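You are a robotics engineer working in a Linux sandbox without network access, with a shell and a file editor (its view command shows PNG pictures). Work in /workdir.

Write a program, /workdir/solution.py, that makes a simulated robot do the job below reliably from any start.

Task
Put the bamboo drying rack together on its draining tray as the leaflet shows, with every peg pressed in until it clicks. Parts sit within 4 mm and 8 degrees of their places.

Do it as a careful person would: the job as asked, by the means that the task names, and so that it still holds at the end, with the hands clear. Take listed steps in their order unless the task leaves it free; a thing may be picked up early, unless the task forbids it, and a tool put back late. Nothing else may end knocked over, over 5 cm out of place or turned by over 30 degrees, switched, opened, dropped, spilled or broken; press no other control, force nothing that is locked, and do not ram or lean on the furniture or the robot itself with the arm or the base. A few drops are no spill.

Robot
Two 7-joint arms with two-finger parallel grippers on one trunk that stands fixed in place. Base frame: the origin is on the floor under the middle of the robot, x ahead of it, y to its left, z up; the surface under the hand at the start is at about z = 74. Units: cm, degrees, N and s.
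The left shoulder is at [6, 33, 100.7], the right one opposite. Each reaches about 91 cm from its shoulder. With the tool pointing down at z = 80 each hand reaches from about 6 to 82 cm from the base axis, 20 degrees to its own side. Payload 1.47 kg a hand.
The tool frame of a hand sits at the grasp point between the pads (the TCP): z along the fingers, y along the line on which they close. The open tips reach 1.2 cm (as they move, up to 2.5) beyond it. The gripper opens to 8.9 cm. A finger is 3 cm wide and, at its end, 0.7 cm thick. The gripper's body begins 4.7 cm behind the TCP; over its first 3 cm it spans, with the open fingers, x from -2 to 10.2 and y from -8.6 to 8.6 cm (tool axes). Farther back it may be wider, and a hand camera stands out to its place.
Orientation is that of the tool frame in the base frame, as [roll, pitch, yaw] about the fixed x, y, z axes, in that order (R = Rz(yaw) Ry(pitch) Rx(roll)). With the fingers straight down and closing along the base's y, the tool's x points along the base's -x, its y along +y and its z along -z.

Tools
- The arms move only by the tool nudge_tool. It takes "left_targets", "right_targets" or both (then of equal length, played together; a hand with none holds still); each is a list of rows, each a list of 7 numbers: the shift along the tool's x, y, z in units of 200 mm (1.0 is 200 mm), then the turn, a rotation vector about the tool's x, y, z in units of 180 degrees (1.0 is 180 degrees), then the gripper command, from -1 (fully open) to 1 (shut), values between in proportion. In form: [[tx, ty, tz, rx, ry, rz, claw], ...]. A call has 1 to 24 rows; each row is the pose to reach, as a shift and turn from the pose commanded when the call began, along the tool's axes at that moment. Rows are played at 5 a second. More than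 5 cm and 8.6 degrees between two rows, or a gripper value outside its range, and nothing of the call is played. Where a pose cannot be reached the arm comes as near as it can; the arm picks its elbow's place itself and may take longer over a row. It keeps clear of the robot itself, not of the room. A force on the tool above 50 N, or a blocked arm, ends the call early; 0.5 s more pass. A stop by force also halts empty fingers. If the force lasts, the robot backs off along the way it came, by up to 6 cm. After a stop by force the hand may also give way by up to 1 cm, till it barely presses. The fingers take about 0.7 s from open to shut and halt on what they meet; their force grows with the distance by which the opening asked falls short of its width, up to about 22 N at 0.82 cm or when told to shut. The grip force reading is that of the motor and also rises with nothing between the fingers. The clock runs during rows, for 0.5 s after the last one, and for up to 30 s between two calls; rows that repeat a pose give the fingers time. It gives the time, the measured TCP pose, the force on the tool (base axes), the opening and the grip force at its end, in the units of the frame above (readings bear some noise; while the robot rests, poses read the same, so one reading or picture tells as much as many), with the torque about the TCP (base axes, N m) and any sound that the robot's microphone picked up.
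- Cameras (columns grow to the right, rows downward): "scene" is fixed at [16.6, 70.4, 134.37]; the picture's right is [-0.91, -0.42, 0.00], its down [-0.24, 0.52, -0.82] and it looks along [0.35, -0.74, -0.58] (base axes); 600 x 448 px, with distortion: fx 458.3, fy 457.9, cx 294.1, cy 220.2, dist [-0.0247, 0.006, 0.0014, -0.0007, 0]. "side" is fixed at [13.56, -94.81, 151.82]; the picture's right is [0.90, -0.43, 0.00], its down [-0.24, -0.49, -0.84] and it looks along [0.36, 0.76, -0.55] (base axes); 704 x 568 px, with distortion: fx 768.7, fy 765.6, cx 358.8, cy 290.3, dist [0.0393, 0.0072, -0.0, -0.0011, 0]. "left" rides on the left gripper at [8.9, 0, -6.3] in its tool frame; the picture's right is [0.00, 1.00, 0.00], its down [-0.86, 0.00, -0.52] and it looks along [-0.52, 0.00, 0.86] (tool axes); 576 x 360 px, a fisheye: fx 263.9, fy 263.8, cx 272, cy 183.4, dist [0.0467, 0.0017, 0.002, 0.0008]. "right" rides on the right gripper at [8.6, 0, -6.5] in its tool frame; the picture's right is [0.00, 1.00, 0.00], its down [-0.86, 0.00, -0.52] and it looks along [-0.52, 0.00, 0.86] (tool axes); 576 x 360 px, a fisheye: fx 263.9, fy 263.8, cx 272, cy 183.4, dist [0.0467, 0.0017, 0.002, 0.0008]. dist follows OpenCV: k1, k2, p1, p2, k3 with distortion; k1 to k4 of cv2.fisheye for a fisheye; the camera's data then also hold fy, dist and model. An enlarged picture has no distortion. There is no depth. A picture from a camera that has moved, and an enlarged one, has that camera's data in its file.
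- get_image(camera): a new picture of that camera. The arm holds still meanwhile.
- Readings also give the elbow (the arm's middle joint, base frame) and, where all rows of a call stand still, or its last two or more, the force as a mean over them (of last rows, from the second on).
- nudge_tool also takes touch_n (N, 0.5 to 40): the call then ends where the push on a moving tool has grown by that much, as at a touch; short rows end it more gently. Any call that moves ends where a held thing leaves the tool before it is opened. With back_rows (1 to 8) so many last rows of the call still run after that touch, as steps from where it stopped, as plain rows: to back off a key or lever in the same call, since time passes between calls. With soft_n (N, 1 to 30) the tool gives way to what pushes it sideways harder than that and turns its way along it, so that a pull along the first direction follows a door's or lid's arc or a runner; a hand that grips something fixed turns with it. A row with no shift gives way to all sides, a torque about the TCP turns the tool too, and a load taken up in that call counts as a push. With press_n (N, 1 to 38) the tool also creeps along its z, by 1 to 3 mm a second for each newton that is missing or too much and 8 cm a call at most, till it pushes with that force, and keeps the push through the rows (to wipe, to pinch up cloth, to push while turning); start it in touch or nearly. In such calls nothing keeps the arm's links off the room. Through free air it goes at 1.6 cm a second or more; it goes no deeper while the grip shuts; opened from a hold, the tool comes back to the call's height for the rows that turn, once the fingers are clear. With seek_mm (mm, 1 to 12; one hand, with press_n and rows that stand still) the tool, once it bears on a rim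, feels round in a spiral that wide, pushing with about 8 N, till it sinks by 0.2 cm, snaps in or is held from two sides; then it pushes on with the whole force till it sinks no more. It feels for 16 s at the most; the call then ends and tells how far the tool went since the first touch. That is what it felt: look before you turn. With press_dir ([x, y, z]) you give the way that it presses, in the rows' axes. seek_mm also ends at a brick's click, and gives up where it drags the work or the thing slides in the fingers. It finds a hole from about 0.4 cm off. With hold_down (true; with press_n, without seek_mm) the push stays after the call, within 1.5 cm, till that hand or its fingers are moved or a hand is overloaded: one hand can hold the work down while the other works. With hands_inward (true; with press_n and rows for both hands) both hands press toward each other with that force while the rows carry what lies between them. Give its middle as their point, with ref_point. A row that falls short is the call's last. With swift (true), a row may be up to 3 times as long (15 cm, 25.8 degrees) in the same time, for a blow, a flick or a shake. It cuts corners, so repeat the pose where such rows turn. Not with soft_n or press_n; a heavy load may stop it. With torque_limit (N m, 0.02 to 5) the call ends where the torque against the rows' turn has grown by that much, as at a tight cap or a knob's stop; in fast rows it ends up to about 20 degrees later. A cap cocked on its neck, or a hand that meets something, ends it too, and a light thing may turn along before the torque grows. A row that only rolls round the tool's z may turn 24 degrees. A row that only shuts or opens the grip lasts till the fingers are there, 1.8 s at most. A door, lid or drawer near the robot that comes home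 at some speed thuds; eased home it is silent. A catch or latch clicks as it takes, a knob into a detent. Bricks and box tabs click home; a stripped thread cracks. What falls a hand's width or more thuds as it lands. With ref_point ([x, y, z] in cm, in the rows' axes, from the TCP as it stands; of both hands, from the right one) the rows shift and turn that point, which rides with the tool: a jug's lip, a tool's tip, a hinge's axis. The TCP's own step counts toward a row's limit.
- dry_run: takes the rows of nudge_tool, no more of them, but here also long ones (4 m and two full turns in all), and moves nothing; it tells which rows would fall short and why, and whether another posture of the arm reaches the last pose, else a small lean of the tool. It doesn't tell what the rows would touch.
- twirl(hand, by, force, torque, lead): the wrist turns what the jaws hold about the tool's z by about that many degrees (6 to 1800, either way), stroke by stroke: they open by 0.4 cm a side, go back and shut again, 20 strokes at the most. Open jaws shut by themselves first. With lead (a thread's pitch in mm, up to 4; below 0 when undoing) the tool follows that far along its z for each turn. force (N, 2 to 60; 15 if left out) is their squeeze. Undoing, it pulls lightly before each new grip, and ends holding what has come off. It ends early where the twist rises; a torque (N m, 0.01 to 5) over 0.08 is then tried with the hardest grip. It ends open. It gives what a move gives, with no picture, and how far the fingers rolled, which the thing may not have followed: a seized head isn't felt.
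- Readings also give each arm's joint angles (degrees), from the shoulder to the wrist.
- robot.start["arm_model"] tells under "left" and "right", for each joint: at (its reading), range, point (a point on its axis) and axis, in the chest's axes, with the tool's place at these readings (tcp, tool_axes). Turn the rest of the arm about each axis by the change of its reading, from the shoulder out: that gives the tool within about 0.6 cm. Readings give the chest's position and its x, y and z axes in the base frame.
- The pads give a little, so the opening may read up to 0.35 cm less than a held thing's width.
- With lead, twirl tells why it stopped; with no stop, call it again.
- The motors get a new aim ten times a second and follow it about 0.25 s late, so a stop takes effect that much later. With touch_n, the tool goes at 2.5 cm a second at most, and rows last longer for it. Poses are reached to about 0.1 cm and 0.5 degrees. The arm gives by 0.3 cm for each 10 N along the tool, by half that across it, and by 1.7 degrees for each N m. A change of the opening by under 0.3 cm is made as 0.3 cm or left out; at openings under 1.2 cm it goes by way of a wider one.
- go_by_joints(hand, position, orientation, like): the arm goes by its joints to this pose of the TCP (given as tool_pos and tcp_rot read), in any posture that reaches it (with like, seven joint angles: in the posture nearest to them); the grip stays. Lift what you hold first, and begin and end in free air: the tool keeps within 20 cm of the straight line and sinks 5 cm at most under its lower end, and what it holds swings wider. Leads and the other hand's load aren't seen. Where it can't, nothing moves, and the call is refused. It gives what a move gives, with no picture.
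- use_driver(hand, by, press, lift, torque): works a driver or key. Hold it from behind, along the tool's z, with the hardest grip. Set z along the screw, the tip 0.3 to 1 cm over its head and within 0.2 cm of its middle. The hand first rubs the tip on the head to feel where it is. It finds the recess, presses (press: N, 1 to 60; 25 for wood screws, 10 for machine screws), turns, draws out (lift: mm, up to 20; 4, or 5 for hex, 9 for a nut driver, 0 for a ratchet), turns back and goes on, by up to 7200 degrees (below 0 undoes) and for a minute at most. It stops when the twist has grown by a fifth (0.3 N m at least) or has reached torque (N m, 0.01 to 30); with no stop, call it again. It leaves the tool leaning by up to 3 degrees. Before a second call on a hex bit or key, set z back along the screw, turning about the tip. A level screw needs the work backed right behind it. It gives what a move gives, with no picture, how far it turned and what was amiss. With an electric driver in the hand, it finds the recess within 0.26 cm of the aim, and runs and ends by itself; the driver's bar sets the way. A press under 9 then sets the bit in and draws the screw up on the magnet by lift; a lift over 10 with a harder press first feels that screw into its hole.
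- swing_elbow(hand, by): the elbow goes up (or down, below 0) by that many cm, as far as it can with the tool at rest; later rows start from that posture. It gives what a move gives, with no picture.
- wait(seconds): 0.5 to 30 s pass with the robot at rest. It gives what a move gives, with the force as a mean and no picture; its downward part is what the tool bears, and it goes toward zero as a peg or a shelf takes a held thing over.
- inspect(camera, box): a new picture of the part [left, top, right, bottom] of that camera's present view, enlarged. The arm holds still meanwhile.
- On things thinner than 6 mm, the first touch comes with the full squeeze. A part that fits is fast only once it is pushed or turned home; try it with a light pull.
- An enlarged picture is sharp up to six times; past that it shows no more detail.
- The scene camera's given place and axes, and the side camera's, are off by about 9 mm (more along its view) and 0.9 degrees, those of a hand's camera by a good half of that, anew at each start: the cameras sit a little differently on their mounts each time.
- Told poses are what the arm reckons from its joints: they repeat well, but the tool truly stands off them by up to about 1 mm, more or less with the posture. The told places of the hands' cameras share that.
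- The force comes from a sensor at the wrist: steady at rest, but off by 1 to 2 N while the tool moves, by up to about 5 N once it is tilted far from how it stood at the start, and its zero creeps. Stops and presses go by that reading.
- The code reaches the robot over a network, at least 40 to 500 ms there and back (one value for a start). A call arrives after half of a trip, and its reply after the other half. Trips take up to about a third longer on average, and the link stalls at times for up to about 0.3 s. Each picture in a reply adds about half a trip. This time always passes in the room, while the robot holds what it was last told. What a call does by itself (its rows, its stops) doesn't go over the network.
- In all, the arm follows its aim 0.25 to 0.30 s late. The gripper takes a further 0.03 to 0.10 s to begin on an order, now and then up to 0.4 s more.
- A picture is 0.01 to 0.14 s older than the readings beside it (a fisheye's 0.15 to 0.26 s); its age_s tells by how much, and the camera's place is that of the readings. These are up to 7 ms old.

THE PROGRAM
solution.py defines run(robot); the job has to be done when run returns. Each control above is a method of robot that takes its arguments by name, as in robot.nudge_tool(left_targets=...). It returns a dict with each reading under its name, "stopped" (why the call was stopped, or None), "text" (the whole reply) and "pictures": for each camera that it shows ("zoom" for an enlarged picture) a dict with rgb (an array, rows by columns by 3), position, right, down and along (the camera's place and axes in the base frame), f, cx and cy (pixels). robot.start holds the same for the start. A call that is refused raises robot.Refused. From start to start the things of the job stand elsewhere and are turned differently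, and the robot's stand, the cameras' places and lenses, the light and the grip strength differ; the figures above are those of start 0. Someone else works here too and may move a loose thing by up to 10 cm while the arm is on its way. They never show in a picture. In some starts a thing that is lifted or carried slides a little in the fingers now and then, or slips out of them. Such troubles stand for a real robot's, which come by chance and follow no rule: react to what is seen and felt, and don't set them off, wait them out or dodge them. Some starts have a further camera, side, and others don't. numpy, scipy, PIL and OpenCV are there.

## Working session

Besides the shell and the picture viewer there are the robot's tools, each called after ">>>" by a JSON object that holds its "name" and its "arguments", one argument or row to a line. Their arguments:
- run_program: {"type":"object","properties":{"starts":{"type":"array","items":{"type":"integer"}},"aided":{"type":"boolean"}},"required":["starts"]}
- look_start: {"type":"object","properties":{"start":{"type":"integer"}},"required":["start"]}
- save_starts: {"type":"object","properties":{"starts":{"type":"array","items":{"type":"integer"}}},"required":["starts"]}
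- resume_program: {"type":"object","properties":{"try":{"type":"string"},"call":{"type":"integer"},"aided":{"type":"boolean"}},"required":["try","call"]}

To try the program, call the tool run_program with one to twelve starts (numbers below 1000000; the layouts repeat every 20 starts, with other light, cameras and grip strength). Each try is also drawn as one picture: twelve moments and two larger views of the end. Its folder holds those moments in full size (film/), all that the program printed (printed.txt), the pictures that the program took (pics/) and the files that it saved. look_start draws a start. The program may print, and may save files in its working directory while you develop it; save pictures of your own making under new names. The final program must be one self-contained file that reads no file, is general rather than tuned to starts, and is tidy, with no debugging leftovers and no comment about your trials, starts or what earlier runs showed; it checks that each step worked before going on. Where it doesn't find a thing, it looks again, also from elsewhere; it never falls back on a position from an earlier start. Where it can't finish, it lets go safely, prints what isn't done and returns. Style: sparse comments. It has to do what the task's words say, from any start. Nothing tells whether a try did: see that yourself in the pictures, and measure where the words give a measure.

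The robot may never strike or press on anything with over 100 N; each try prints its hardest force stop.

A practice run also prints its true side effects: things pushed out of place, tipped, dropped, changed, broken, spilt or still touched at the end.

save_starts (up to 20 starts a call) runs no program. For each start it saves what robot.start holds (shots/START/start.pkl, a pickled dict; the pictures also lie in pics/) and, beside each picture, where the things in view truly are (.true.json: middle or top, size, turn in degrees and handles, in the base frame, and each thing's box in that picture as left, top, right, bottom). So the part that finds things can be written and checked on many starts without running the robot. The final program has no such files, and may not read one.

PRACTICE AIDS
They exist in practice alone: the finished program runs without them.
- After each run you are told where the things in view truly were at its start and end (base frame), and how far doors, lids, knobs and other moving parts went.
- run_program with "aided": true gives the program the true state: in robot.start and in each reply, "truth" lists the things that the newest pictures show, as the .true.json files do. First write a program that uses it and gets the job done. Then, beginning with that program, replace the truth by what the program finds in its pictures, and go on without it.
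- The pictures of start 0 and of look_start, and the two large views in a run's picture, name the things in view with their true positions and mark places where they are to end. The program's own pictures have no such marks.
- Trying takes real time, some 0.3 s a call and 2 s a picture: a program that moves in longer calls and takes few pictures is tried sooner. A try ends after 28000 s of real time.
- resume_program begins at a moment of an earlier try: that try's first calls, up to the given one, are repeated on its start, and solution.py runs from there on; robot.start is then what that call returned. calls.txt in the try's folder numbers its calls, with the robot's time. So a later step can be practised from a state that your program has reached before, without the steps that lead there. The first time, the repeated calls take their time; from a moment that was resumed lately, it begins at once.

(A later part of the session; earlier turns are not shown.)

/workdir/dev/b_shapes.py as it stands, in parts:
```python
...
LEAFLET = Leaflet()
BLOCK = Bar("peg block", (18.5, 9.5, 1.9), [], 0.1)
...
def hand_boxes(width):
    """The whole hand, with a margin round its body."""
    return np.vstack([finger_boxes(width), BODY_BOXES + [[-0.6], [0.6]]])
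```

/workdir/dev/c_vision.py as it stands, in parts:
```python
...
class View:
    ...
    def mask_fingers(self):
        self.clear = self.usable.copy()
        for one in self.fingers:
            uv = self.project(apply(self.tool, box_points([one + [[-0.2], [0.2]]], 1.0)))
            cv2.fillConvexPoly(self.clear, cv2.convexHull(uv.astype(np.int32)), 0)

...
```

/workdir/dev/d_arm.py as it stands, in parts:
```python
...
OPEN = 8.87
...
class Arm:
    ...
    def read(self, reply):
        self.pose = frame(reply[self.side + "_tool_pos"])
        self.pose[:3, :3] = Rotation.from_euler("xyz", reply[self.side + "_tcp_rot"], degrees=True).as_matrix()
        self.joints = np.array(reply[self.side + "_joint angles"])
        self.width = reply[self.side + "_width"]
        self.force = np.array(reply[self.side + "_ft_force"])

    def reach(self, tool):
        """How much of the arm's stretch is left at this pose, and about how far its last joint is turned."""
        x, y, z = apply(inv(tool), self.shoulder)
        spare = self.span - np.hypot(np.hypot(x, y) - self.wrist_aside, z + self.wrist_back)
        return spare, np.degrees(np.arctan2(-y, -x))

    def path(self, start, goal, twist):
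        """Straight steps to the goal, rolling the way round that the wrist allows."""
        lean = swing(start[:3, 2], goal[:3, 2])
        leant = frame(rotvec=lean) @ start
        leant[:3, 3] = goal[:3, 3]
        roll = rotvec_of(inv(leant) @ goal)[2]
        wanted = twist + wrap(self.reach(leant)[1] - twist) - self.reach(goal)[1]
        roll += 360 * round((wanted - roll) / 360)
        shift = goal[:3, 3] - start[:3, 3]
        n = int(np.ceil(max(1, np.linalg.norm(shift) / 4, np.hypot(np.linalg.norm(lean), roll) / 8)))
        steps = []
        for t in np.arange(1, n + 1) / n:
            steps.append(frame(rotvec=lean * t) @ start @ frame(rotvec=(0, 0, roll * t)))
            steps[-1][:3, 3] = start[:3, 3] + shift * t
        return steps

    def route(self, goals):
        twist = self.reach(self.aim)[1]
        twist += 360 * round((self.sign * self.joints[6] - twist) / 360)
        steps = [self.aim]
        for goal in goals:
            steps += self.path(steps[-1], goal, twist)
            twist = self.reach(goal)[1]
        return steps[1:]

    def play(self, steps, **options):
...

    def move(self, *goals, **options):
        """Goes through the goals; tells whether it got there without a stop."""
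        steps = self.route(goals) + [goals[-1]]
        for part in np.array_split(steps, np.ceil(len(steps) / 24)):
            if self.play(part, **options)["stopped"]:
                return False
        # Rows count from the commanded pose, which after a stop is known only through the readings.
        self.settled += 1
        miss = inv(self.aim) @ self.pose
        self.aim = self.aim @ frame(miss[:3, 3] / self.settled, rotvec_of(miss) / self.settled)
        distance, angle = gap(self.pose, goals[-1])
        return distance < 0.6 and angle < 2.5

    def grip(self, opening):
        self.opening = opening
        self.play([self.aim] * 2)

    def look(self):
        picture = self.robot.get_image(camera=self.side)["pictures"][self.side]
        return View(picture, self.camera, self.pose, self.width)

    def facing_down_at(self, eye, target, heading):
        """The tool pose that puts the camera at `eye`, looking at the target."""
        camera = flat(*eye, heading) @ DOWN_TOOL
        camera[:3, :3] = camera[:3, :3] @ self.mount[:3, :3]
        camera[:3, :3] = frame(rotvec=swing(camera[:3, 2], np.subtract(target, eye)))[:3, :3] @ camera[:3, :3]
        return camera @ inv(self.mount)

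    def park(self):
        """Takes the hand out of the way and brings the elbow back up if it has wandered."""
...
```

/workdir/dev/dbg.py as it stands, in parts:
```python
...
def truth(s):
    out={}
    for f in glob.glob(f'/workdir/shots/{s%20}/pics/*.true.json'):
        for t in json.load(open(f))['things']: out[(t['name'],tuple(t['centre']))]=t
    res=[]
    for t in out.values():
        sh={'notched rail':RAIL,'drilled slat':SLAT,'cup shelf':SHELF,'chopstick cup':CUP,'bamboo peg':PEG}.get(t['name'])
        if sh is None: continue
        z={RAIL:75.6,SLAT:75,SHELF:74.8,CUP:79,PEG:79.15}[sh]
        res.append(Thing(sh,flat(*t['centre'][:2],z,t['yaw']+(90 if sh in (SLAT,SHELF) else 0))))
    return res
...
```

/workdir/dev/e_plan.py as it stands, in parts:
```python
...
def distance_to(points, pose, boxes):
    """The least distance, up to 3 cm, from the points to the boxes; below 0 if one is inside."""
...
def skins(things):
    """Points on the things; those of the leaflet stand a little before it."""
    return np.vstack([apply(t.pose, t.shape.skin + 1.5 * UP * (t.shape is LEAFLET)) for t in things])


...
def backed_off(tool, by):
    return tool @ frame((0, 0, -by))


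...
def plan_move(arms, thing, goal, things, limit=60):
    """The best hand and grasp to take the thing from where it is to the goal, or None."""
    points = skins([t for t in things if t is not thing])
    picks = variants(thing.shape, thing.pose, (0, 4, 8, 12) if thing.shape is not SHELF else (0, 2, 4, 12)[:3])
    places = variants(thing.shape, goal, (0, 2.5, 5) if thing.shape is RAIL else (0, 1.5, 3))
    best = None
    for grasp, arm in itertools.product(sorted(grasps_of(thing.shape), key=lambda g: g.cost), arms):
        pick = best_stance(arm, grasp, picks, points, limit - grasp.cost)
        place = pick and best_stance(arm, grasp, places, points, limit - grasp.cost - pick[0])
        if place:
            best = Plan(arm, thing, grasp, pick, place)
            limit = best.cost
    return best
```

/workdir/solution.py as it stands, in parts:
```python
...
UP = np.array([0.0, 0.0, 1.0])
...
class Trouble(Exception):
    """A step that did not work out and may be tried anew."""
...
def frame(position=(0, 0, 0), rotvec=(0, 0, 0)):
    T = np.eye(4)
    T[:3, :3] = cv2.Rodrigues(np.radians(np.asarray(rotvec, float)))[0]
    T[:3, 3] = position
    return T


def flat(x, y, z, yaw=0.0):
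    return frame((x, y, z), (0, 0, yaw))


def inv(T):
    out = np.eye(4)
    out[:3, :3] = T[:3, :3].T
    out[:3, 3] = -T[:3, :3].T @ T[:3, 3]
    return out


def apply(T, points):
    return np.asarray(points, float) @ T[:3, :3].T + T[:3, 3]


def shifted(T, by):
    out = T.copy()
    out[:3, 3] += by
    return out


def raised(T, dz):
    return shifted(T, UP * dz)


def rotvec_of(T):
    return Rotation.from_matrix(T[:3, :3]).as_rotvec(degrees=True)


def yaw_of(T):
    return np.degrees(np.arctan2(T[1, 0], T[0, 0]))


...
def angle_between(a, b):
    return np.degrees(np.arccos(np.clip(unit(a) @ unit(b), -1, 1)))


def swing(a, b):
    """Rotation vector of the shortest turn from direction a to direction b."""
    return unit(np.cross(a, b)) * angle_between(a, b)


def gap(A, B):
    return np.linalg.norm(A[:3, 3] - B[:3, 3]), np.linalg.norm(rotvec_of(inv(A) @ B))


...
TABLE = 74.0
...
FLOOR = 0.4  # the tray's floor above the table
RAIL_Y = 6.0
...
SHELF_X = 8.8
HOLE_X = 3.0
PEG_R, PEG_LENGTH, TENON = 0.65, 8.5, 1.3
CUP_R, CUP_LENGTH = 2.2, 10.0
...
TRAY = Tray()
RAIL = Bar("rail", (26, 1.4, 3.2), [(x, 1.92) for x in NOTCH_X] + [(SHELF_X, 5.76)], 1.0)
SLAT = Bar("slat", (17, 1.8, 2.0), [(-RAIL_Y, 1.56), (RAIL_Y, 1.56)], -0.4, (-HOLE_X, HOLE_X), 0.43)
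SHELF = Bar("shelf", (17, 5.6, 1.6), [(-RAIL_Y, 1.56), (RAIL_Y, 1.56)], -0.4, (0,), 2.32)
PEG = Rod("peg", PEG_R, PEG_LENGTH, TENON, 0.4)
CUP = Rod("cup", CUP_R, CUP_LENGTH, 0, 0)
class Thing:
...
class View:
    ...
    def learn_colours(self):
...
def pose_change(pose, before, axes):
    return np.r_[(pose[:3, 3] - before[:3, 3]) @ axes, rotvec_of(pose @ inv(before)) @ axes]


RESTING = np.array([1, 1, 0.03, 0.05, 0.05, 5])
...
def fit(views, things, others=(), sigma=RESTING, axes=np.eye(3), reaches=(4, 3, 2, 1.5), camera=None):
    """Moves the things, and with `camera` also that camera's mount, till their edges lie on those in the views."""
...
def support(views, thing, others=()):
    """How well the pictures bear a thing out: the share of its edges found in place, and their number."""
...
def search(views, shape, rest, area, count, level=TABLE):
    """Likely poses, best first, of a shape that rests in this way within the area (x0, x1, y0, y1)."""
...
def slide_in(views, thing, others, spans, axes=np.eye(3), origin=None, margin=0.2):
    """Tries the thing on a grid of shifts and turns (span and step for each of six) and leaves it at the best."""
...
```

```bash
cd /workdir; export OMP_NUM_THREADS=1 OPENBLAS_NUM_THREADS=1; python - <<'E'
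s=open('dev/d_arm.py').read()
s=s.replace("def path(self, start, goal, twist):","def path(self, start, goal, twist, stride):").replace("np.linalg.norm(shift) / 4,","np.linalg.norm(shift) / stride,")
s=s.replace("def route(self, goals):","def route(self, goals, stride=4.0):").replace("goal, twist)\n","goal, twist, stride)\n")
s=s.replace("def move(self, *goals, **options):","def move(self, *goals, stride=4.0, **options):").replace("self.route(goals) +","self.route(goals, stride) +")
open('dev/d_arm.py','w').write(s)
s=open('dev/e_plan.py').read()
s=s.replace("(0, 4, 8, 12) if thing.shape is not SHELF else (0, 2, 4, 12)[:3])","(0, 2, 4) if thing.shape is SHELF else (0, 4, 8, 12))")
open('dev/e_plan.py','w').write(s)
E
cat > dev/f_job.py <<'E'


# ---------------------------------------------------------------- the job

KIT = {RAIL: 2, SLAT: 4, SHELF: 1, PEG: 8, CUP: 1}
BLOCK_TOP = TABLE + 1.9


class Slot:
    """A place in the rack, in the tray's frame, with the slots that it rests on."""

    def __init__(self, name, shape, pose, depth, bearers=()):
        self.name, self.shape, self.pose, self.depth, self.bearers = name, shape, pose, depth, bearers
        self.thing = None

    def goal(self, tray):
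        pose = tray.pose @ self.pose
        under = [slot.thing for slot in self.bearers]
        if self.shape in (SLAT, SHELF):
            far, near = (apply(rail.pose, (self.pose[0, 3], 0, 0)) for rail in under)
            return flat(*(far + near)[:2] / 2, pose[2, 3], np.degrees(np.arctan2(*(far - near)[1::-1])))
        if self.shape.round:
            holes = apply(under[0].pose, [(k * HOLE_X * (self.shape is PEG), 0, 0) for k in (-1, 1)])
            return flat(*min(holes[:, :2], key=lambda hole: np.linalg.norm(hole - pose[:2, 3])), pose[2, 3])
        return pose


def leaflet_slots():
    rails = [Slot(f"{name} rail", RAIL, flat(0, y, FLOOR + 1.6), 1.15) for name, y in (("far", RAIL_Y), ("near", -RAIL_Y))]
    slats = [Slot(f"slat {i + 1}", SLAT, flat(x, 0, FLOOR + 2.8, 90), 1.4, rails) for i, x in enumerate(NOTCH_X)]
    shelf = Slot("cup shelf", SHELF, flat(SHELF_X, 0, FLOOR + 2.6, 90), 1.4, rails)
    pegs = [Slot(f"{name} peg of {slat.name}", PEG, flat(x, y, FLOOR + 3.8 - TENON + PEG_LENGTH / 2), TENON, [slat])
            for slat, x in zip(slats, NOTCH_X) for name, y in (("far", HOLE_X), ("near", -HOLE_X))]
    return rails + slats + [shelf] + pegs + [Slot("cup", CUP, flat(SHELF_X, 0, FLOOR + CUP_LENGTH / 2), 3.4, [shelf])]


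def overlap(a, b):
    return distance_to(apply(a.pose, a.shape.skin), b.pose, b.shape.boxes) < -0.2


class Job:
    def __init__(self, robot):
        self.robot = robot
        self.arms = [Arm(robot, "left"), Arm(robot, "right")]
        self.busy = None
        self.tray = None
        self.fixtures, self.parts = [], []
        self.slots = leaflet_slots()

    @property
    def things(self):
        return self.fixtures + self.parts

    def use(self, arm):
        if self.busy not in (None, arm):
            self.busy.park()
        self.busy = arm

    # -------- finding things

    def look_from(self, arm, eye, target, heading):
        self.use(arm)
        arm.opening = OPEN
        arm.move(arm.facing_down_at(eye, target, heading))
        return arm.look()

    def first_sight(self, arm):
        """The tray as this hand's camera shows it before its mount is known."""
        for x, y, heading in ((46, 14, 25), (54, 4, 60), (50, -4, 25), (52, 22, 90)):
            view = self.look_from(arm, (x, y * arm.sign, TABLE + 35), (x + 10, (y - 4) * arm.sign, TABLE),
                                  heading * arm.sign)
            arm.camera.table = view.learn_colours()
            for pose in search([view], TRAY, np.eye(4), (40, 86, -24, 24), 3):
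                tray = Thing(TRAY, pose)
                fit([view], [tray], sigma=np.array([1, 1, 1, 2, 2, 5]), reaches=(8, 6, 4, 3, 2))
                share, count = support([view], tray)
                if share > 0.8 and count > 100:
                    return view, Thing(TRAY, flat(*tray.place[:2], TABLE, yaw_of(tray.pose) % 180 - 180))
        raise Trouble("the tray is not to be seen")

    def calibrate(self, arm):
        """Looks at the tray from all sides and learns from it how the camera sits on the hand."""
        view, tray = self.first_sight(arm)
        views = [view]
        for eye, target, heading in (((-4, 3, 34), (-4, 15, 0), 95), ((2, 10, 32), (-2, 10, 0), 165),
                                     ((-6, 29, 32), (-4, 11, 0), 255)):
            fit(views, [tray], camera=arm.camera, reaches=(12, 9, 6, 4, 3, 2))
            eye, target = tray.place + np.array([eye, target]) * (1, arm.sign, 1)
            views.append(self.look_from(arm, eye, target, heading * arm.sign))
        fit(views, [tray], camera=arm.camera, reaches=(12, 9, 6, 4, 3, 2, 1.5, 1.5))
        for view in views:
            view.mask_fingers()
        self.tray = tray
        return views

    def find(self, views, shape, count, area, rest=None, level=TABLE):
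        """Adds up to `count` things of this shape that are not yet known."""
        rest = shape.rests[0] if rest is None else rest
        trials = [Thing(shape, pose) for pose in search(views, shape, rest, area, 2 * KIT[shape] + 4, level)]
        found = []
        while len(found) < count:
            trials = [t for t in trials if not any(overlap(t, other) for other in self.parts)]
            for trial in trials:
                fit(views, [trial], self.things, reaches=(3, 2, 1.5))
            scored = [(support(views, t, self.things), t) for t in trials]
            scored = [(share, t) for (share, n), t in scored if share > (0.55 if shape is PEG else 0.72) and n > 40]
            if not scored:
                break
            best = max(scored, key=lambda pair: pair[0])[1]
            trials.remove(best)
            if not any(overlap(best, other) for other in self.parts):
                found.append(best)
                self.parts.append(best)
        return found

    def survey(self):
        for arm in self.arms:
            arm.park()
        right, left = (self.calibrate(arm) for arm in self.arms[::-1])
        x, y, _ = self.tray.place
        leaflet = Thing(LEAFLET, flat(x + 21, y + 3, TABLE + 0.55, -90) @ frame(rotvec=(60, 0, 0)))
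        slide_in(left + right, leaflet, [], [(9, 0.6), (18, 2), (0, 1), (0, 1), (0, 1), (12, 2)], margin=0.7)
        fit(left + right, [leaflet], reaches=(8, 6, 4, 3, 2))
        self.fixtures = [self.tray, leaflet]
        on_left, on_right = (x - 30, x + 26, y - 8, y + 42), (x - 30, x + 26, y - 42, y + 8)
        pegs = self.find(right, PEG, 8, on_right, level=BLOCK_TOP - TENON)
        spots = np.array([peg.place[:2] for peg in pegs])
        along = np.linalg.svd(spots - spots.mean(0))[2][0]
        self.fixtures.append(Thing(BLOCK, flat(*spots.mean(0), (TABLE + BLOCK_TOP) / 2, np.degrees(np.arctan2(*along[::-1])))))
        self.find(right, CUP, 1, on_right)
        self.find(left, SHELF, 1, on_left)
        self.find(left + right, RAIL, 2, (x - 30, x + 26, y - 42, y + 42))
        self.find(left, SLAT, 4, on_left)

    def observe(self, arm, wanted):
        """Takes a picture and brings the things in it up to date; tells which are not where they were."""
        view = arm.look()
        gone = []
        for thing in wanted:
            trial = Thing(thing.shape, thing.pose)
            others = [t for t in self.things if t is not thing]
            fit([view], [trial], others, sigma=RESTING * [0.3, 0.3, 1, 1, 1, 0.3], reaches=(6, 4, 3, 2, 1.5))
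            share, count = support([view], trial, others)
            self.note('observe', thing, trial, share, count)
            if share > 0.5 and count > 15:
                thing.pose = trial.pose
            else:
                gone.append(thing)
        return view, gone

    def note(self, *args):
        pass

    # -------- moving things

    def travel(self, arm, goal, load=None, offset=None):
        """Goes to the goal, only as high as is needed to clear everything on the way."""
        points = skins([t for t in self.things if t is not load])
        boxes = hand_boxes(arm.opening if load is None else arm.width)
        level = max(arm.aim[2, 3], goal[2, 3], TABLE + 15 if load is None else 0)
        for z in np.arange(level, level + 20, 1.5):
            goals = [raised(arm.aim, z - arm.aim[2, 3]), raised(goal, z - goal[2, 3]), goal]
            steps = [step for step in arm.route(goals[:2], 2.0) if step[2, 3] > z - 0.01]
            if all(distance_to(points, step, boxes) > 1.2
                   and (load is None or distance_to(points, step @ offset, load.shape.boxes) > 1.2) for step in steps):
                break
        goals = [g for g, before in zip(goals, [arm.aim] + goals) if max(gap(g, before)) > 0.01] or [goal]
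        if not arm.move(*goals):
            raise Trouble("the arm did not get there")

    def choose(self, slot):
        best = None
        for thing in self.parts:
            if thing.shape is slot.shape and not thing.placed:
                best = plan_move(self.arms, thing, slot.goal(self.tray), self.things, best.cost if best else 60) or best
        if best is None:
            raise Trouble("no part for it can be reached")
        return best

    def pick(self, plan):
        arm, thing = plan.arm, plan.thing
        self.use(arm)
        arm.opening = OPEN
        tool = plan.pick @ plan.grasp.tool
        self.travel(arm, backed_off(tool, 8))
        before = thing.pose
        if self.observe(arm, [thing])[1]:
            raise Trouble("the part is not where it was")
        tool = thing.pose @ inv(before) @ tool if not thing.shape.round else shifted(tool, thing.place - before[:3, 3])
        arm.opening = plan.pick_opening
        arm.move(backed_off(tool, 7.5), backed_off(tool, 6), backed_off(tool, 4.5), backed_off(tool, 3.5))
        if not arm.move(tool, stride=0.5, touch_n=6):
            raise Trouble("the fingers met something")
        arm.grip(0)
        if abs(arm.width - plan.grasp.width) > 0.4:
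            raise Trouble("the fingers did not close on the part")
        offset = inv(plan.grasp.tool)
        # The pads centre the part and square it; along them it stays where it was.
        offset[[0, 2], 3] = apply(inv(arm.pose), thing.place)[[0, 2]]
        return offset

    def place(self, plan, slot, offset):
        arm, thing = plan.arm, plan.thing
        variant = inv(slot.goal(self.tray)) @ plan.place
        self.travel(arm, raised(plan.place @ inv(offset), slot.depth + 1.2), thing, offset)
        for attempt in range(4):
            thing.pose = arm.pose @ offset
            view, gone = self.observe(arm, [s.thing for s in slot.bearers] or [self.tray])
            before = Thing(thing.shape, thing.pose)
            fit([view], [thing], self.things, np.array([0.1, 0.1, 0.05, 0.3, 1, 0.3]), arm.pose[:3, :3], (6, 4, 3, 2, 1.5))
            self.note('held', before, thing, *support([view], thing, self.things))
            offset = inv(arm.pose) @ thing.pose
            tool = slot.goal(self.tray) @ variant @ inv(offset)
            if thing.shape.round:
                goal = slot.goal(self.tray)
                tool = frame(rotvec=swing(thing.pose[:3, 2], UP)) @ arm.pose
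                tool[:3, 3] = goal[:3, 3] - tool[:3, :3] @ offset[:3, 3]
            arm.move(raised(tool, slot.depth + 0.3))
            if thing.shape is PEG:
                reply = arm.play([arm.aim] * 6, press_n=25, seek_mm=4, press_dir=(-arm.aim[2, :3]).tolist())
            else:
                arm.move(raised(tool, -0.25), stride=0.15, touch_n=6)
            short = arm.pose[2, 3] - tool[2, 3]
            self.note('short', short, inv(tool) @ arm.pose)
            if short < 0.2:
                break
            arm.move(raised(tool, slot.depth + 1.2))
        thing.pose = slot.goal(self.tray)
        thing.placed, slot.thing = True, thing
        arm.grip(plan.place_opening)
        arm.move(backed_off(arm.aim, 4))
        arm.opening = OPEN
        arm.move(backed_off(arm.aim, 4), backed_off(arm.aim, 4))
        self.observe(arm, [thing])

    def fill(self, slot):
        plan = self.choose(slot)
        self.place(plan, slot, self.pick(plan))


def run(robot):
    job = Job(robot)
    try:
        job.survey()
        for slot in job.slots:
            job.fill(slot)
    except Trouble as trouble:
        print("Not done:", trouble)
    job.use(None)
E
cat > dev/z_debug.py <<'E'


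# ======== development logging (not part of the final program)
import pickle, time, traceback
_LOG = []; _LOOKS = []; _JOB = [None]
def _r(v, n=2): return np.round(np.asarray(v, float), n).tolist()
def _e(T): return _r(np.r_[T[:3, 3], rotvec_of(T)])
def say(*a): _LOG.append(' '.join(map(str, a)))
class _Robot:
    def __init__(self, robot): self.r = robot; self.start = robot.start; self.Refused = robot.Refused; self.n = 0
    def __getattr__(self, name):
        f = getattr(self.r, name)
        def call(**kw):
            try: reply = f(**kw)
            except self.Refused as e: say('REFUSED', name, e); raise
            self.n += 1
            side = 'left' if 'left_targets' in kw or kw.get('hand') == 'left' else 'right'
            if name != 'get_image':
                o = {k: v for k, v in kw.items() if not k.endswith('targets') and k not in ('press_dir', 'like', 'position', 'orientation')}
                keep = [l for l in reply['text'].split('\n') if not l.startswith(('left_', 'right_', 'time', 'chest'))]
                say(f"  #{self.n} t{reply['time']:.0f} {side[0]} {len(kw.get(side+'_targets', []))}r {o or ''} p{reply[side+'_tool_pos']} F{reply[side+'_ft_force']} w{reply[side+'_width']} J{_r(reply[side+'_joint angles'],0)}", ' | '.join(keep))
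            return reply
        return call
_look = Arm.look
def _look2(self):
    v = _look(self); j = _JOB[0]
    _LOOKS.append(dict(side=self.side, pic=dict(v.lens), tool=v.tool, width=self.width, error=self.camera.error.copy(), table=self.camera.table, n=self.robot.n,
                       things=[(t.shape.name, t.pose.copy(), t.placed) for t in j.things]))
    say(f'  #{self.robot.n} look {len(_LOOKS)-1}')
    return v
Arm.look = _look2
def _note(self, kind, *a):
    if kind in ('observe', 'held'):
        old, new, share, count = a[:4]
        axes = self.busy.pose[:3, :3] if kind == 'held' else np.eye(3)
        say(f'   {kind} {old.shape.name} at {_r(new.place)} d{_r(pose_change(new.pose, old.pose, axes))} s{share:.2f}/{count}', *a[4:])
    else: say('  ', kind, *[_e(x) if isinstance(x, np.ndarray) and x.shape == (4, 4) else _r(x) if isinstance(x, (float, np.floating, np.ndarray)) else x for x in a])
Job.note = _note
def _wrap(name, before=None, after=None):
    f = getattr(Job, name)
    def g(self, *a, **k):
        if before: say(before(self, *a, **k))
        try: out = f(self, *a, **k)
        except Trouble as t:
            if not hasattr(t, 'said'): t.said = 1; say(f'TROUBLE in {name}: {t}'); _EVENTS.append(f'#{self.robot.n} {name}: {t}')
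            raise
        if after: say(after(self, out))
        return out
    setattr(Job, name, g)
_EVENTS = []
def _plan(p):
    o = ''.join('(%.1f %d ln%d)' % (*p.arm.reach(P @ p.grasp.tool), angle_between((P @ p.grasp.tool)[:3, 2], -UP)) for P in (p.pick, p.place))
    return f" plan {p.arm.side} {p.thing.shape.name} {_r(p.thing.place,1)} c{p.cost:.1f} x{apply(p.grasp.tool,(0,0,2.4))[0]:.1f} {o} o{p.pick_opening:.1f}/{p.place_opening:.1f}"
_wrap('fill', lambda j, s: f'== {s.name}')
_wrap('pick', lambda j, p: _plan(p)); _wrap('place'); _wrap('travel'); _wrap('choose')
_wrap('survey', None, lambda j, o: 'SURVEY ' + '; '.join(f'{t.shape.name} {_r(t.place[:2])} {yaw_of(t.pose):.0f}' for t in j.things) + ' cams ' + str([(_e(a.camera.error), _r(a.camera.table)) for a in j.arms]))
_init = Job.__init__
def _init2(self, robot): _JOB[0] = self; _init(self, robot)
Job.__init__ = _init2
_run = run
def run(robot):
    t0 = time.time()
    try: _run(_Robot(robot))
    except Exception: say(traceback.format_exc()); print(traceback.format_exc()[-600:])
    open('log.txt', 'w').write('\n'.join(_LOG) + '\n')
    for l in _LOOKS: l['pic']['rgb'] = cv2.imencode('.png', np.asarray(l['pic']['rgb']))[1]
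    pickle.dump(_LOOKS, open('looks.pkl', 'wb'))
    print(f'real {time.time()-t0:.0f}s', '; '.join(_EVENTS)[:700])
E
cat > build.sh <<'E'
#!/bin/bash
cd /workdir; cat dev/[a-f]_*.py $@ > solution.py; python -c "import solution"
E
chmod +x build.sh; ./build.sh dev/z_debug.py; df -h /workdir | tail -1
```

```text
/dev/vda        252G  1.7G   80G   3% /
```

>>> {"name": "run_program", "arguments": {
  "starts": [0]
}}

```text
start 0: the program ran to its end; ended at 431 s after 196 calls; force stops 0; side effects: none; picture: runs/008_start0/film.png
truly, at the start (base frame, cm): notched rail middle [38.6, -1.6, 75.6], turned -85.0 degrees; notched rail middle [45.3, 3.5, 75.6], turned -81.0 degrees; drilled slat middle [40.7, 29.5, 75.0], turned -1.0 degrees; drilled slat middle [46.4, 28.0, 75.0], turned -3.0 degrees; drilled slat middle [52.5, 25.6, 75.0], turned 4.0 degrees; drilled slat middle [57.8, 26.6, 75.0], turned 2.0 degrees; cup shelf middle [69.3, 24.1, 74.8], turned -84.0 degrees; chopstick cup middle [76.6, -10.1, 79.0], turned -35.0 degrees; bamboo peg middle [49.9, -25.7, 79.1], turned -81.0 degrees; bamboo peg middle [50.6, -30.2, 79.1], turned -81.0 degrees; bamboo peg middle [54.3, -25.0, 79.1], turned -81.0 degrees; bamboo peg middle [55.0, -29.5, 79.1], turned -81.0 degrees; bamboo peg middle [58.6, -24.3, 79.1], turned -81.0 degrees; bamboo peg middle [59.3, -28.7, 79.1], turned -81.0 degrees; bamboo peg middle [62.9, -23.6, 79.1], turned -81.0 degrees; bamboo peg middle [63.7, -28.0, 79.1], turned -81.0 degrees
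truly, at the end (base frame, cm): notched rail middle [66.2, 1.3, 76.0], turned -90.0 degrees; notched rail middle [54.2, 1.3, 76.0], turned -90.0 degrees; drilled slat middle [60.2, 3.2, 77.2], turned 90.0 degrees; drilled slat middle [60.2, -1.3, 77.2], turned 90.0 degrees; drilled slat middle [60.1, 11.9, 77.2], turned 90.0 degrees; drilled slat middle [60.1, 7.5, 77.2], turned 90.0 degrees; cup shelf middle [60.2, -7.5, 77.0], turned -90.0 degrees; chopstick cup middle [76.6, -10.1, 79.0], turned -35.0 degrees; bamboo peg middle [63.1, 11.9, 81.5], turned -64.0 degrees; bamboo peg middle [50.0, -30.4, 79.1], turned -80.0 degrees; bamboo peg middle [57.1, 7.5, 81.5], turned -55.0 degrees; bamboo peg middle [54.3, -29.6, 79.1], turned -80.0 degrees; bamboo peg middle [63.2, 3.2, 81.5], turned -55.0 degrees; bamboo peg middle [57.2, 3.2, 81.5], turned -45.0 degrees; bamboo peg middle [57.1, 11.9, 81.5], turned -45.0 degrees; bamboo peg middle [63.1, 7.6, 81.6], turned 8.0 degrees
Not done: the part is not where it was
real 596s #195 pick: the part is not where it was
```

```bash
cd /workdir; sed -n '/SURVEY/,/== slat 2/p' runs/008_start0/log.txt | cut -c1-330; grep -n -E 'held|short' runs/008_start0/log.txt | cut -c1-200
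```

```text
SURVEY tray [59.93, 1.21] -90; leaflet [83.2, 3.44] -91; peg block [56.82, -27.0] 10; peg [49.92, -25.89] -1; peg [62.98, -23.65] -0; peg [63.77, -28.11] -0; peg [54.29, -25.16] 6; peg [58.66, -24.41] 7; peg [59.31, -28.81] 2; peg [50.64, -30.38] 7; peg [54.97, -29.6] -2; cup [76.57, -10.14] 0; shelf [69.25, 24.03] 6; rail [45.2
== far rail
 plan left rail [38.4, -1.9, 75.6] c0.2 x-1.5 (26.0 -39 ln0)(5.3 -63 ln0) o2.9/2.9
  #21 t72 l 13r  p[44.05, 7.86, 99.27] F[0.0, 0.1, 0.3] w8.87 J[50.0, -6.0, -14.0, 120.0, -4.0, 64.0, 15.0] left joints allow a turn about the tool's z of: [190.0, -160.0]
  #22 t75 l 13r  p[38.28, -0.4, 85.22] F[0.2, 0.1, 0.1] w8.87 J[54.0, 8.0, -8.0, 128.0, 2.0, 44.0, -41.0] left joints allow a turn about the tool's z of: [130.0, -220.0]
  #23 look 8
   observe rail at [38.41, -1.69, 75.6] d[-0.04, 0.22, 0.0, 0.0, -0.0, -0.41] s0.96/115
  #24 t78 l 5r  p[38.25, -0.17, 80.7] F[0.2, 0.1, 0.0] w2.89 J[58.0, 14.0, -12.0, 130.0, 5.0, 37.0, -43.0] left joints allow a turn about the tool's z of: [140.0, -260.0]
  #25 t80 l 9r {'touch_n': 6} p[38.3, -0.21, 77.19] F[0.1, 0.2, 0.1] w2.89 J[57.0, 18.0, -11.0, 130.0, 6.0, 32.0, -45.0] left joints allow a turn about the tool's z of: [180.0, -260.0]
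  #26 t82 l 2r  p[38.3, -0.22, 77.2] F[0.1, -0.1, 0.8] w1.41 J[57.0, 18.0, -11.0, 130.0, 6.0, 32.0, -45.0] left joints allow a turn about the tool's z of: [180.0, -260.0]
  #27 t85 l 11r  p[65.98, 2.71, 80.01] F[0.0, 0.0, -0.4] w1.41 J[34.0, 52.0, -11.0, 69.0, 10.0, 60.0, -68.0] left joints allow a turn about the tool's z of: [120.0, -260.0]
  #28 look 9
   observe tray at [59.92, 1.34, 74.06] d[-0.01, 0.13, 0.06, -0.01, 0.02, 0.03] s1.00/76
   held rail at [65.81, 1.22, 78.45] d[0.03, 0.16, -0.04, -0.02, -0.46, 0.26] s0.88/53
  #29 t86 l 2r  p[66.1, 2.83, 79.13] F[0.0, 0.4, -0.6] w1.41 J[34.0, 52.0, -11.0, 70.0, 11.0, 59.0, -68.0] left joints allow a turn about the tool's z of: [120.0, -260.0]
  #30 t90 l 13r {'touch_n': 6} p[66.1, 2.79, 77.59] F[0.7, -2.0, 2.9] w1.41 J[35.0, 54.0, -13.0, 69.0, 12.0, 58.0, -69.0] left joints allow a turn about the tool's z of: [120.0, -260.0]
   short -0.02 [0.03, -0.01, 0.02, 0.0, -0.25, 0.04]
  #31 t92 l 2r  p[66.1, 2.79, 77.59] F[0.2, 0.1, 0.1] w2.93 J[35.0, 54.0, -13.0, 69.0, 12.0, 58.0, -69.0] left joints allow a turn about the tool's z of: [120.0, -260.0]
  #32 t93 l 2r  p[66.12, 2.85, 81.42] F[-0.1, 0.0, -0.1] w2.93 J[35.0, 51.0, -13.0, 68.0, 11.0, 62.0, -69.0] left joints allow a turn about the tool's z of: [120.0, -260.0]
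  #33 t94 l 3r  p[66.09, 2.92, 85.38] F[0.1, -0.1, 0.0] w8.87 J[34.0, 48.0, -13.0, 66.0, 10.0, 67.0, -69.0] left joints allow a turn about the tool's z of: [120.0, -260.0]
  #34 look 10
   observe rail at [65.94, 1.28, 76.05] d[0.02, -0.04, -0.01, -0.0, -0.0, -0.08] s0.91/110
== near rail
 plan right rail [45.2, 3.3, 75.6] c0.0 x0.0 (19.0 56 ln0)(13.5 54 ln0) o2.9/2.9
  #35 t100 l 18r  p[37.99, 42.01, 106.04] F[0.2, 0.0, 0.0] w8.87 J[22.0, -34.0, -28.0, 128.0, -15.0, 83.0, -90.0] left joints allow a turn about the tool's z of: [150.0, -360.0]
  #36 t104 r 19r  p[45.27, 3.32, 85.08] F[0.0, 0.0, -0.2] w8.87 J[50.0, 20.0, -8.0, 111.0, 3.0, 50.0, -59.0] right joints allow a turn about the tool's z of: [270.0, -120.0]
  #37 look 11
   observe rail at [45.29, 3.52, 75.57] d[0.09, 0.18, -0.0, 0.0, 0.0, 0.26] s0.88/126
  #38 t106 r 5r  p[45.34, 3.47, 80.59] F[-0.1, -0.1, -0.2] w2.89 J[49.0, 25.0, -7.0, 112.0, 4.0, 43.0, -59.0] right joints allow a turn about the tool's z of: [270.0, -150.0]
  #39 t109 r 8r {'touch_n': 6} p[45.32, 3.52, 77.17] F[0.0, -0.2, -0.2] w2.89 J[50.0, 29.0, -8.0, 113.0, 6.0, 38.0, -60.0] right joints allow a turn about the tool's z of: [270.0, -150.0]
  #40 t110 r 2r  p[45.33, 3.52, 77.19] F[0.2, -0.3, 0.2] w1.41 J[50.0, 29.0, -8.0, 113.0, 6.0, 38.0, -60.0] right joints allow a turn about the tool's z of: [270.0, -150.0]
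  #41 t112 r 5r  p[53.94, 1.34, 80.01] F[0.1, 0.0, -0.7] w1.41 J[44.0, 34.0, -10.0, 98.0, 7.0, 48.0, -59.0] right joints allow a turn about the tool's z of: [260.0, -150.0]
  #42 look 12
   observe tray at [60.08, 1.23, 74.08] d[0.15, -0.11, 0.03, -0.01, -0.01, 0.6] s0.81/63
   held rail at [53.91, 1.3, 78.4] d[-0.06, -0.03, -0.01, 0.02, 0.56, -0.23] s0.63/73
  #43 t114 r 2r  p[54.16, 1.25, 79.18] F[-0.2, 0.2, -0.8] w1.41 J[44.0, 36.0, -10.0, 97.0, 7.0, 48.0, -59.0] right joints allow a turn about the tool's z of: [260.0, -150.0]
  #44 t117 r 13r {'touch_n': 6} p[54.15, 1.27, 77.58] F[-0.9, -0.8, 2.6] w1.41 J[43.0, 37.0, -9.0, 98.0, 8.0, 46.0, -60.0] right joints allow a turn about the tool's z of: [260.0, -150.0]
   short -0.12 [0.02, 0.04, 0.12, 0.01, 0.36, -0.16]
  #45 t119 r 2r  p[54.15, 1.29, 77.47] F[0.0, -0.2, -0.1] w2.93 J[44.0, 38.0, -9.0, 98.0, 7.0, 46.0, -59.0] right joints allow a turn about the tool's z of: [260.0, -150.0]
  #46 t120 r 2r  p[54.15, 1.29, 81.47] F[0.0, 0.0, -0.1] w2.93 J[44.0, 34.0, -10.0, 97.0, 6.0, 50.0, -58.0] right joints allow a turn about the tool's z of: [260.0, -150.0]
  #47 t122 r 4r  p[54.14, 1.32, 85.48] F[0.0, -0.2, -0.3] w8.87 J[45.0, 30.0, -12.0, 95.0, 6.0, 56.0, -58.0] right joints allow a turn about the tool's z of: [260.0, -130.0]
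  #48 look 13
   observe rail at [54.08, 1.31, 76.08] d[0.01, 0.12, -0.01, 0.0, -0.0, 0.14] s0.90/126
== slat 1
 plan left slat [52.5, 25.6, 75.0] c0.0 x0.0 (25.4 -76 ln0)(14.4 21 ln0) o3.3/3.3
  #49 t128 r 17r  p[37.97, -41.99, 105.97] F[0.0, -0.2, -0.1] w8.87 J[26.0, -35.0, -31.0, 128.0, -17.0, 83.0, -88.0] right joints allow a turn about the tool's z of: [360.0, -150.0]
  #50 t131 l 13r  p[52.41, 25.57, 84.86] F[0.2, -0.1, 0.0] w8.87 J[28.0, 10.0, -19.0, 126.0, 4.0, 44.0, -80.0] left joints allow a turn about the tool's z of: [100.0, -290.0]
  #51 look 14
   observe slat at [52.36, 25.6, 75.03] d[-0.09, 0.04, -0.0, -0.0, -0.0, -0.02] s1.00/108
  #52 t133 l 5r  p[52.39, 25.63, 80.33] F[0.1, -0.1, 0.1] w3.29 J[30.0, 16.0, -21.0, 128.0, 9.0, 38.0, -83.0] left joints allow a turn about the tool's z of: [100.0, -290.0]
  #53 t136 l 8r {'touch_n': 6} p[52.36, 25.62, 76.86] F[0.2, -0.1, 0.2] w3.29 J[28.0, 21.0, -19.0, 128.0, 12.0, 32.0, -85.0] left joints allow a turn about the tool's z of: [140.0, -290.0]
  #54 t137 l 2r  p[52.37, 25.62, 76.88] F[0.2, 0.0, 0.5] w1.81 J[28.0, 21.0, -19.0, 128.0, 12.0, 32.0, -85.0] left joints allow a turn about the tool's z of: [140.0, -290.0]
  #55 t141 l 14r  p[59.97, 11.94, 81.74] F[0.0, 0.1, -0.3] w1.81 J[45.0, 34.0, -28.0, 100.0, 20.0, 51.0, 8.0] left joints allow a turn about the tool's z of: [230.0, -190.0]
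  #56 look 15
   observe rail at [65.91, 1.4, 76.04] d[-0.03, 0.12, -0.01, 0.0, -0.0, 0.06] s0.73/80
   observe rail at [53.93, 1.26, 76.09] d[-0.16, -0.05, 0.01, -0.0, 0.0, -0.67] s0.86/94
   held slat at [59.92, 11.89, 79.94] d[-0.07, 0.05, -0.05, 0.01, 0.36, 0.22] s0.82/80
  #57 t142 l 2r  p[59.98, 12.0, 80.77] F[0.2, 0.1, -0.3] w1.81 J[45.0, 35.0, -28.0, 100.0, 21.0, 51.0, 9.0] left joints allow a turn about the tool's z of: [230.0, -190.0]
  #58 t146 l 14r {'touch_n': 6} p[60.06, 11.91, 79.1] F[-0.8, -1.7, 4.8] w1.81 J[44.0, 37.0, -27.0, 100.0, 22.0, 49.0, 8.0] left joints allow a turn about the tool's z of: [230.0, -190.0]
   short 0.01 [0.05, 0.07, -0.01, -0.29, -0.34, 0.18]
  #59 t148 l 2r  p[60.05, 11.92, 79.1] F[0.1, 0.0, 0.1] w3.33 J[44.0, 37.0, -27.0, 100.0, 22.0, 49.0, 8.0] left joints allow a turn about the tool's z of: [230.0, -190.0]
  #60 t149 l 2r  p[60.05, 11.96, 82.82] F[0.0, 0.2, 0.0] w3.33 J[45.0, 33.0, -28.0, 99.0, 19.0, 53.0, 10.0] left joints allow a turn about the tool's z of: [230.0, -190.0]
  #61 t151 l 4r  p[60.07, 12.06, 86.83] F[-0.1, -0.1, 0.0] w8.87 J[46.0, 30.0, -29.0, 97.0, 17.0, 58.0, 11.0] left joints allow a turn about the tool's z of: [200.0, -180.0]
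  #62 look 16
   observe slat at [59.98, 11.87, 77.28] d[0.03, -0.06, -0.0, -0.0, -0.0, -0.59] s1.00/108
== slat 2
34:   held rail at [65.81, 1.22, 78.45] d[0.03, 0.16, -0.04, -0.02, -0.46, 0.26] s0.88/53
37:   short -0.02 [0.03, -0.01, 0.02, 0.0, -0.25, 0.04]
55:   held rail at [53.91, 1.3, 78.4] d[-0.06, -0.03, -0.01, 0.02, 0.56, -0.23] s0.63/73
58:   short -0.12 [0.02, 0.04, 0.12, 0.01, 0.36, -0.16]
77:   held slat at [59.92, 11.89, 79.94] d[-0.07, 0.05, -0.05, 0.01, 0.36, 0.22] s0.82/80
80:   short 0.01 [0.05, 0.07, -0.01, -0.29, -0.34, 0.18]
98:   held slat at [59.87, 7.5, 79.92] d[-0.11, 0.03, -0.06, -0.01, -0.01, 0.21] s0.87/75
101:   short 0.02 [0.02, -0.02, -0.02, -0.01, -0.01, -0.28]
119:   held slat at [59.85, 2.92, 79.92] d[-0.07, 0.06, -0.05, 0.01, 0.15, 0.25] s0.79/80
122:   short -0.0 [-0.0, -0.01, 0.0, 0.01, 0.05, -0.14]
140:   held slat at [59.84, -1.42, 79.93] d[-0.06, 0.02, -0.05, -0.0, 0.01, 0.2] s0.76/81
143:   short -0.02 [0.0, -0.03, 0.02, -0.2, 0.01, 0.18]
161:   held shelf at [59.89, -7.58, 79.7] d[-0.05, 0.02, -0.1, 0.05, 0.11, -0.05] s0.74/104
164:   short 0.07 [0.05, -0.0, -0.07, 0.15, 0.11, -0.16]
181:   held peg at [63.01, 11.74, 83.66] d[0.07, 0.05, 0.01, -0.02, 0.31, -0.01] s0.56/28
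183:  #123 t273 l 6r {'press_n': 25, 'seek_mm': 4} p[62.94, 12.43, 81.05] F[-0.2, -0.4, 1.5] w1.27 J[32.0, 33.0, -19.0, 104.0, 46.0, 42.0, -91.0] left joints allow a turn about the tool's z of: [150.0
184:   short -4.31 [-1.44, -0.06, 4.06, -1.04, 2.51, 0.57]
202:   held peg at [57.0, 11.93, 83.65] d[-0.08, -0.01, -0.01, 0.01, -0.59, 0.0] s0.44/30
204:  #137 t311 r 6r {'press_n': 25, 'seek_mm': 4} p[56.9, 11.95, 81.05] F[-0.3, -0.8, 1.3] w1.27 J[43.0, 48.0, 1.0, 75.0, -14.0, 53.0, 64.0] right joints allow a turn about the tool's z of: [140.0, -
205:   short -4.42 [-0.94, -0.17, 4.32, -1.4, 0.42, -0.47]
222:   held peg at [63.14, 7.36, 83.7] d[-0.02, 0.07, -0.0, -0.02, -0.18, -0.01] s0.44/30
224:  #150 t339 r 6r {'press_n': 25, 'seek_mm': 4} p[63.17, 7.51, 81.09] F[-0.2, -0.2, 1.5] w1.27 J[31.0, 48.0, 7.0, 75.0, -11.0, 47.0, 19.0] right joints allow a turn about the tool's z of: [180.0, -
225:   short -4.51 [-0.55, 0.02, 4.48, -0.63, 0.22, 0.57]
242:   held peg at [57.22, 7.37, 83.76] d[0.02, 0.06, 0.01, 0.05, -0.37, -0.0] s0.66/35
244:  #163 t366 r 6r {'press_n': 25, 'seek_mm': 4} p[57.2, 7.52, 81.18] F[-0.2, -0.2, 0.8] w1.27 J[35.0, 46.0, 5.0, 76.0, -4.0, 59.0, 64.0] right joints allow a turn about the tool's z of: [130.0, -26
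245:   short -4.41 [0.03, -0.07, 4.41, -0.45, -0.57, -0.6]
262:   held peg at [62.93, 3.1, 83.72] d[-0.02, -0.03, -0.0, 0.01, -0.14, 0.0] s0.39/31
264:  #176 t391 r 6r {'press_n': 25, 'seek_mm': 4} p[63.02, 3.16, 81.5] F[-0.6, -0.5, 1.6] w1.27 J[34.0, 46.0, 1.0, 76.0, -12.0, 53.0, 65.0] right joints allow a turn about the tool's z of: [130.0, -2
265:   short -4.01 [-0.68, -0.11, 3.95, -0.38, -0.14, -0.62]
282:   held peg at [57.16, 2.96, 83.64] d[-0.03, 0.03, 0.0, 0.03, -0.53, -0.0] s0.66/34
284:  #189 t418 r 6r {'press_n': 25, 'seek_mm': 4} p[57.19, 3.12, 81.14] F[-0.3, -0.1, 0.7] w1.27 J[32.0, 40.0, 5.0, 86.0, -4.0, 54.0, 62.0] right joints allow a turn about the tool's z of: [140.0, -2
285:   short -4.45 [0.01, -0.1, 4.45, 0.13, -0.33, -0.0]
```

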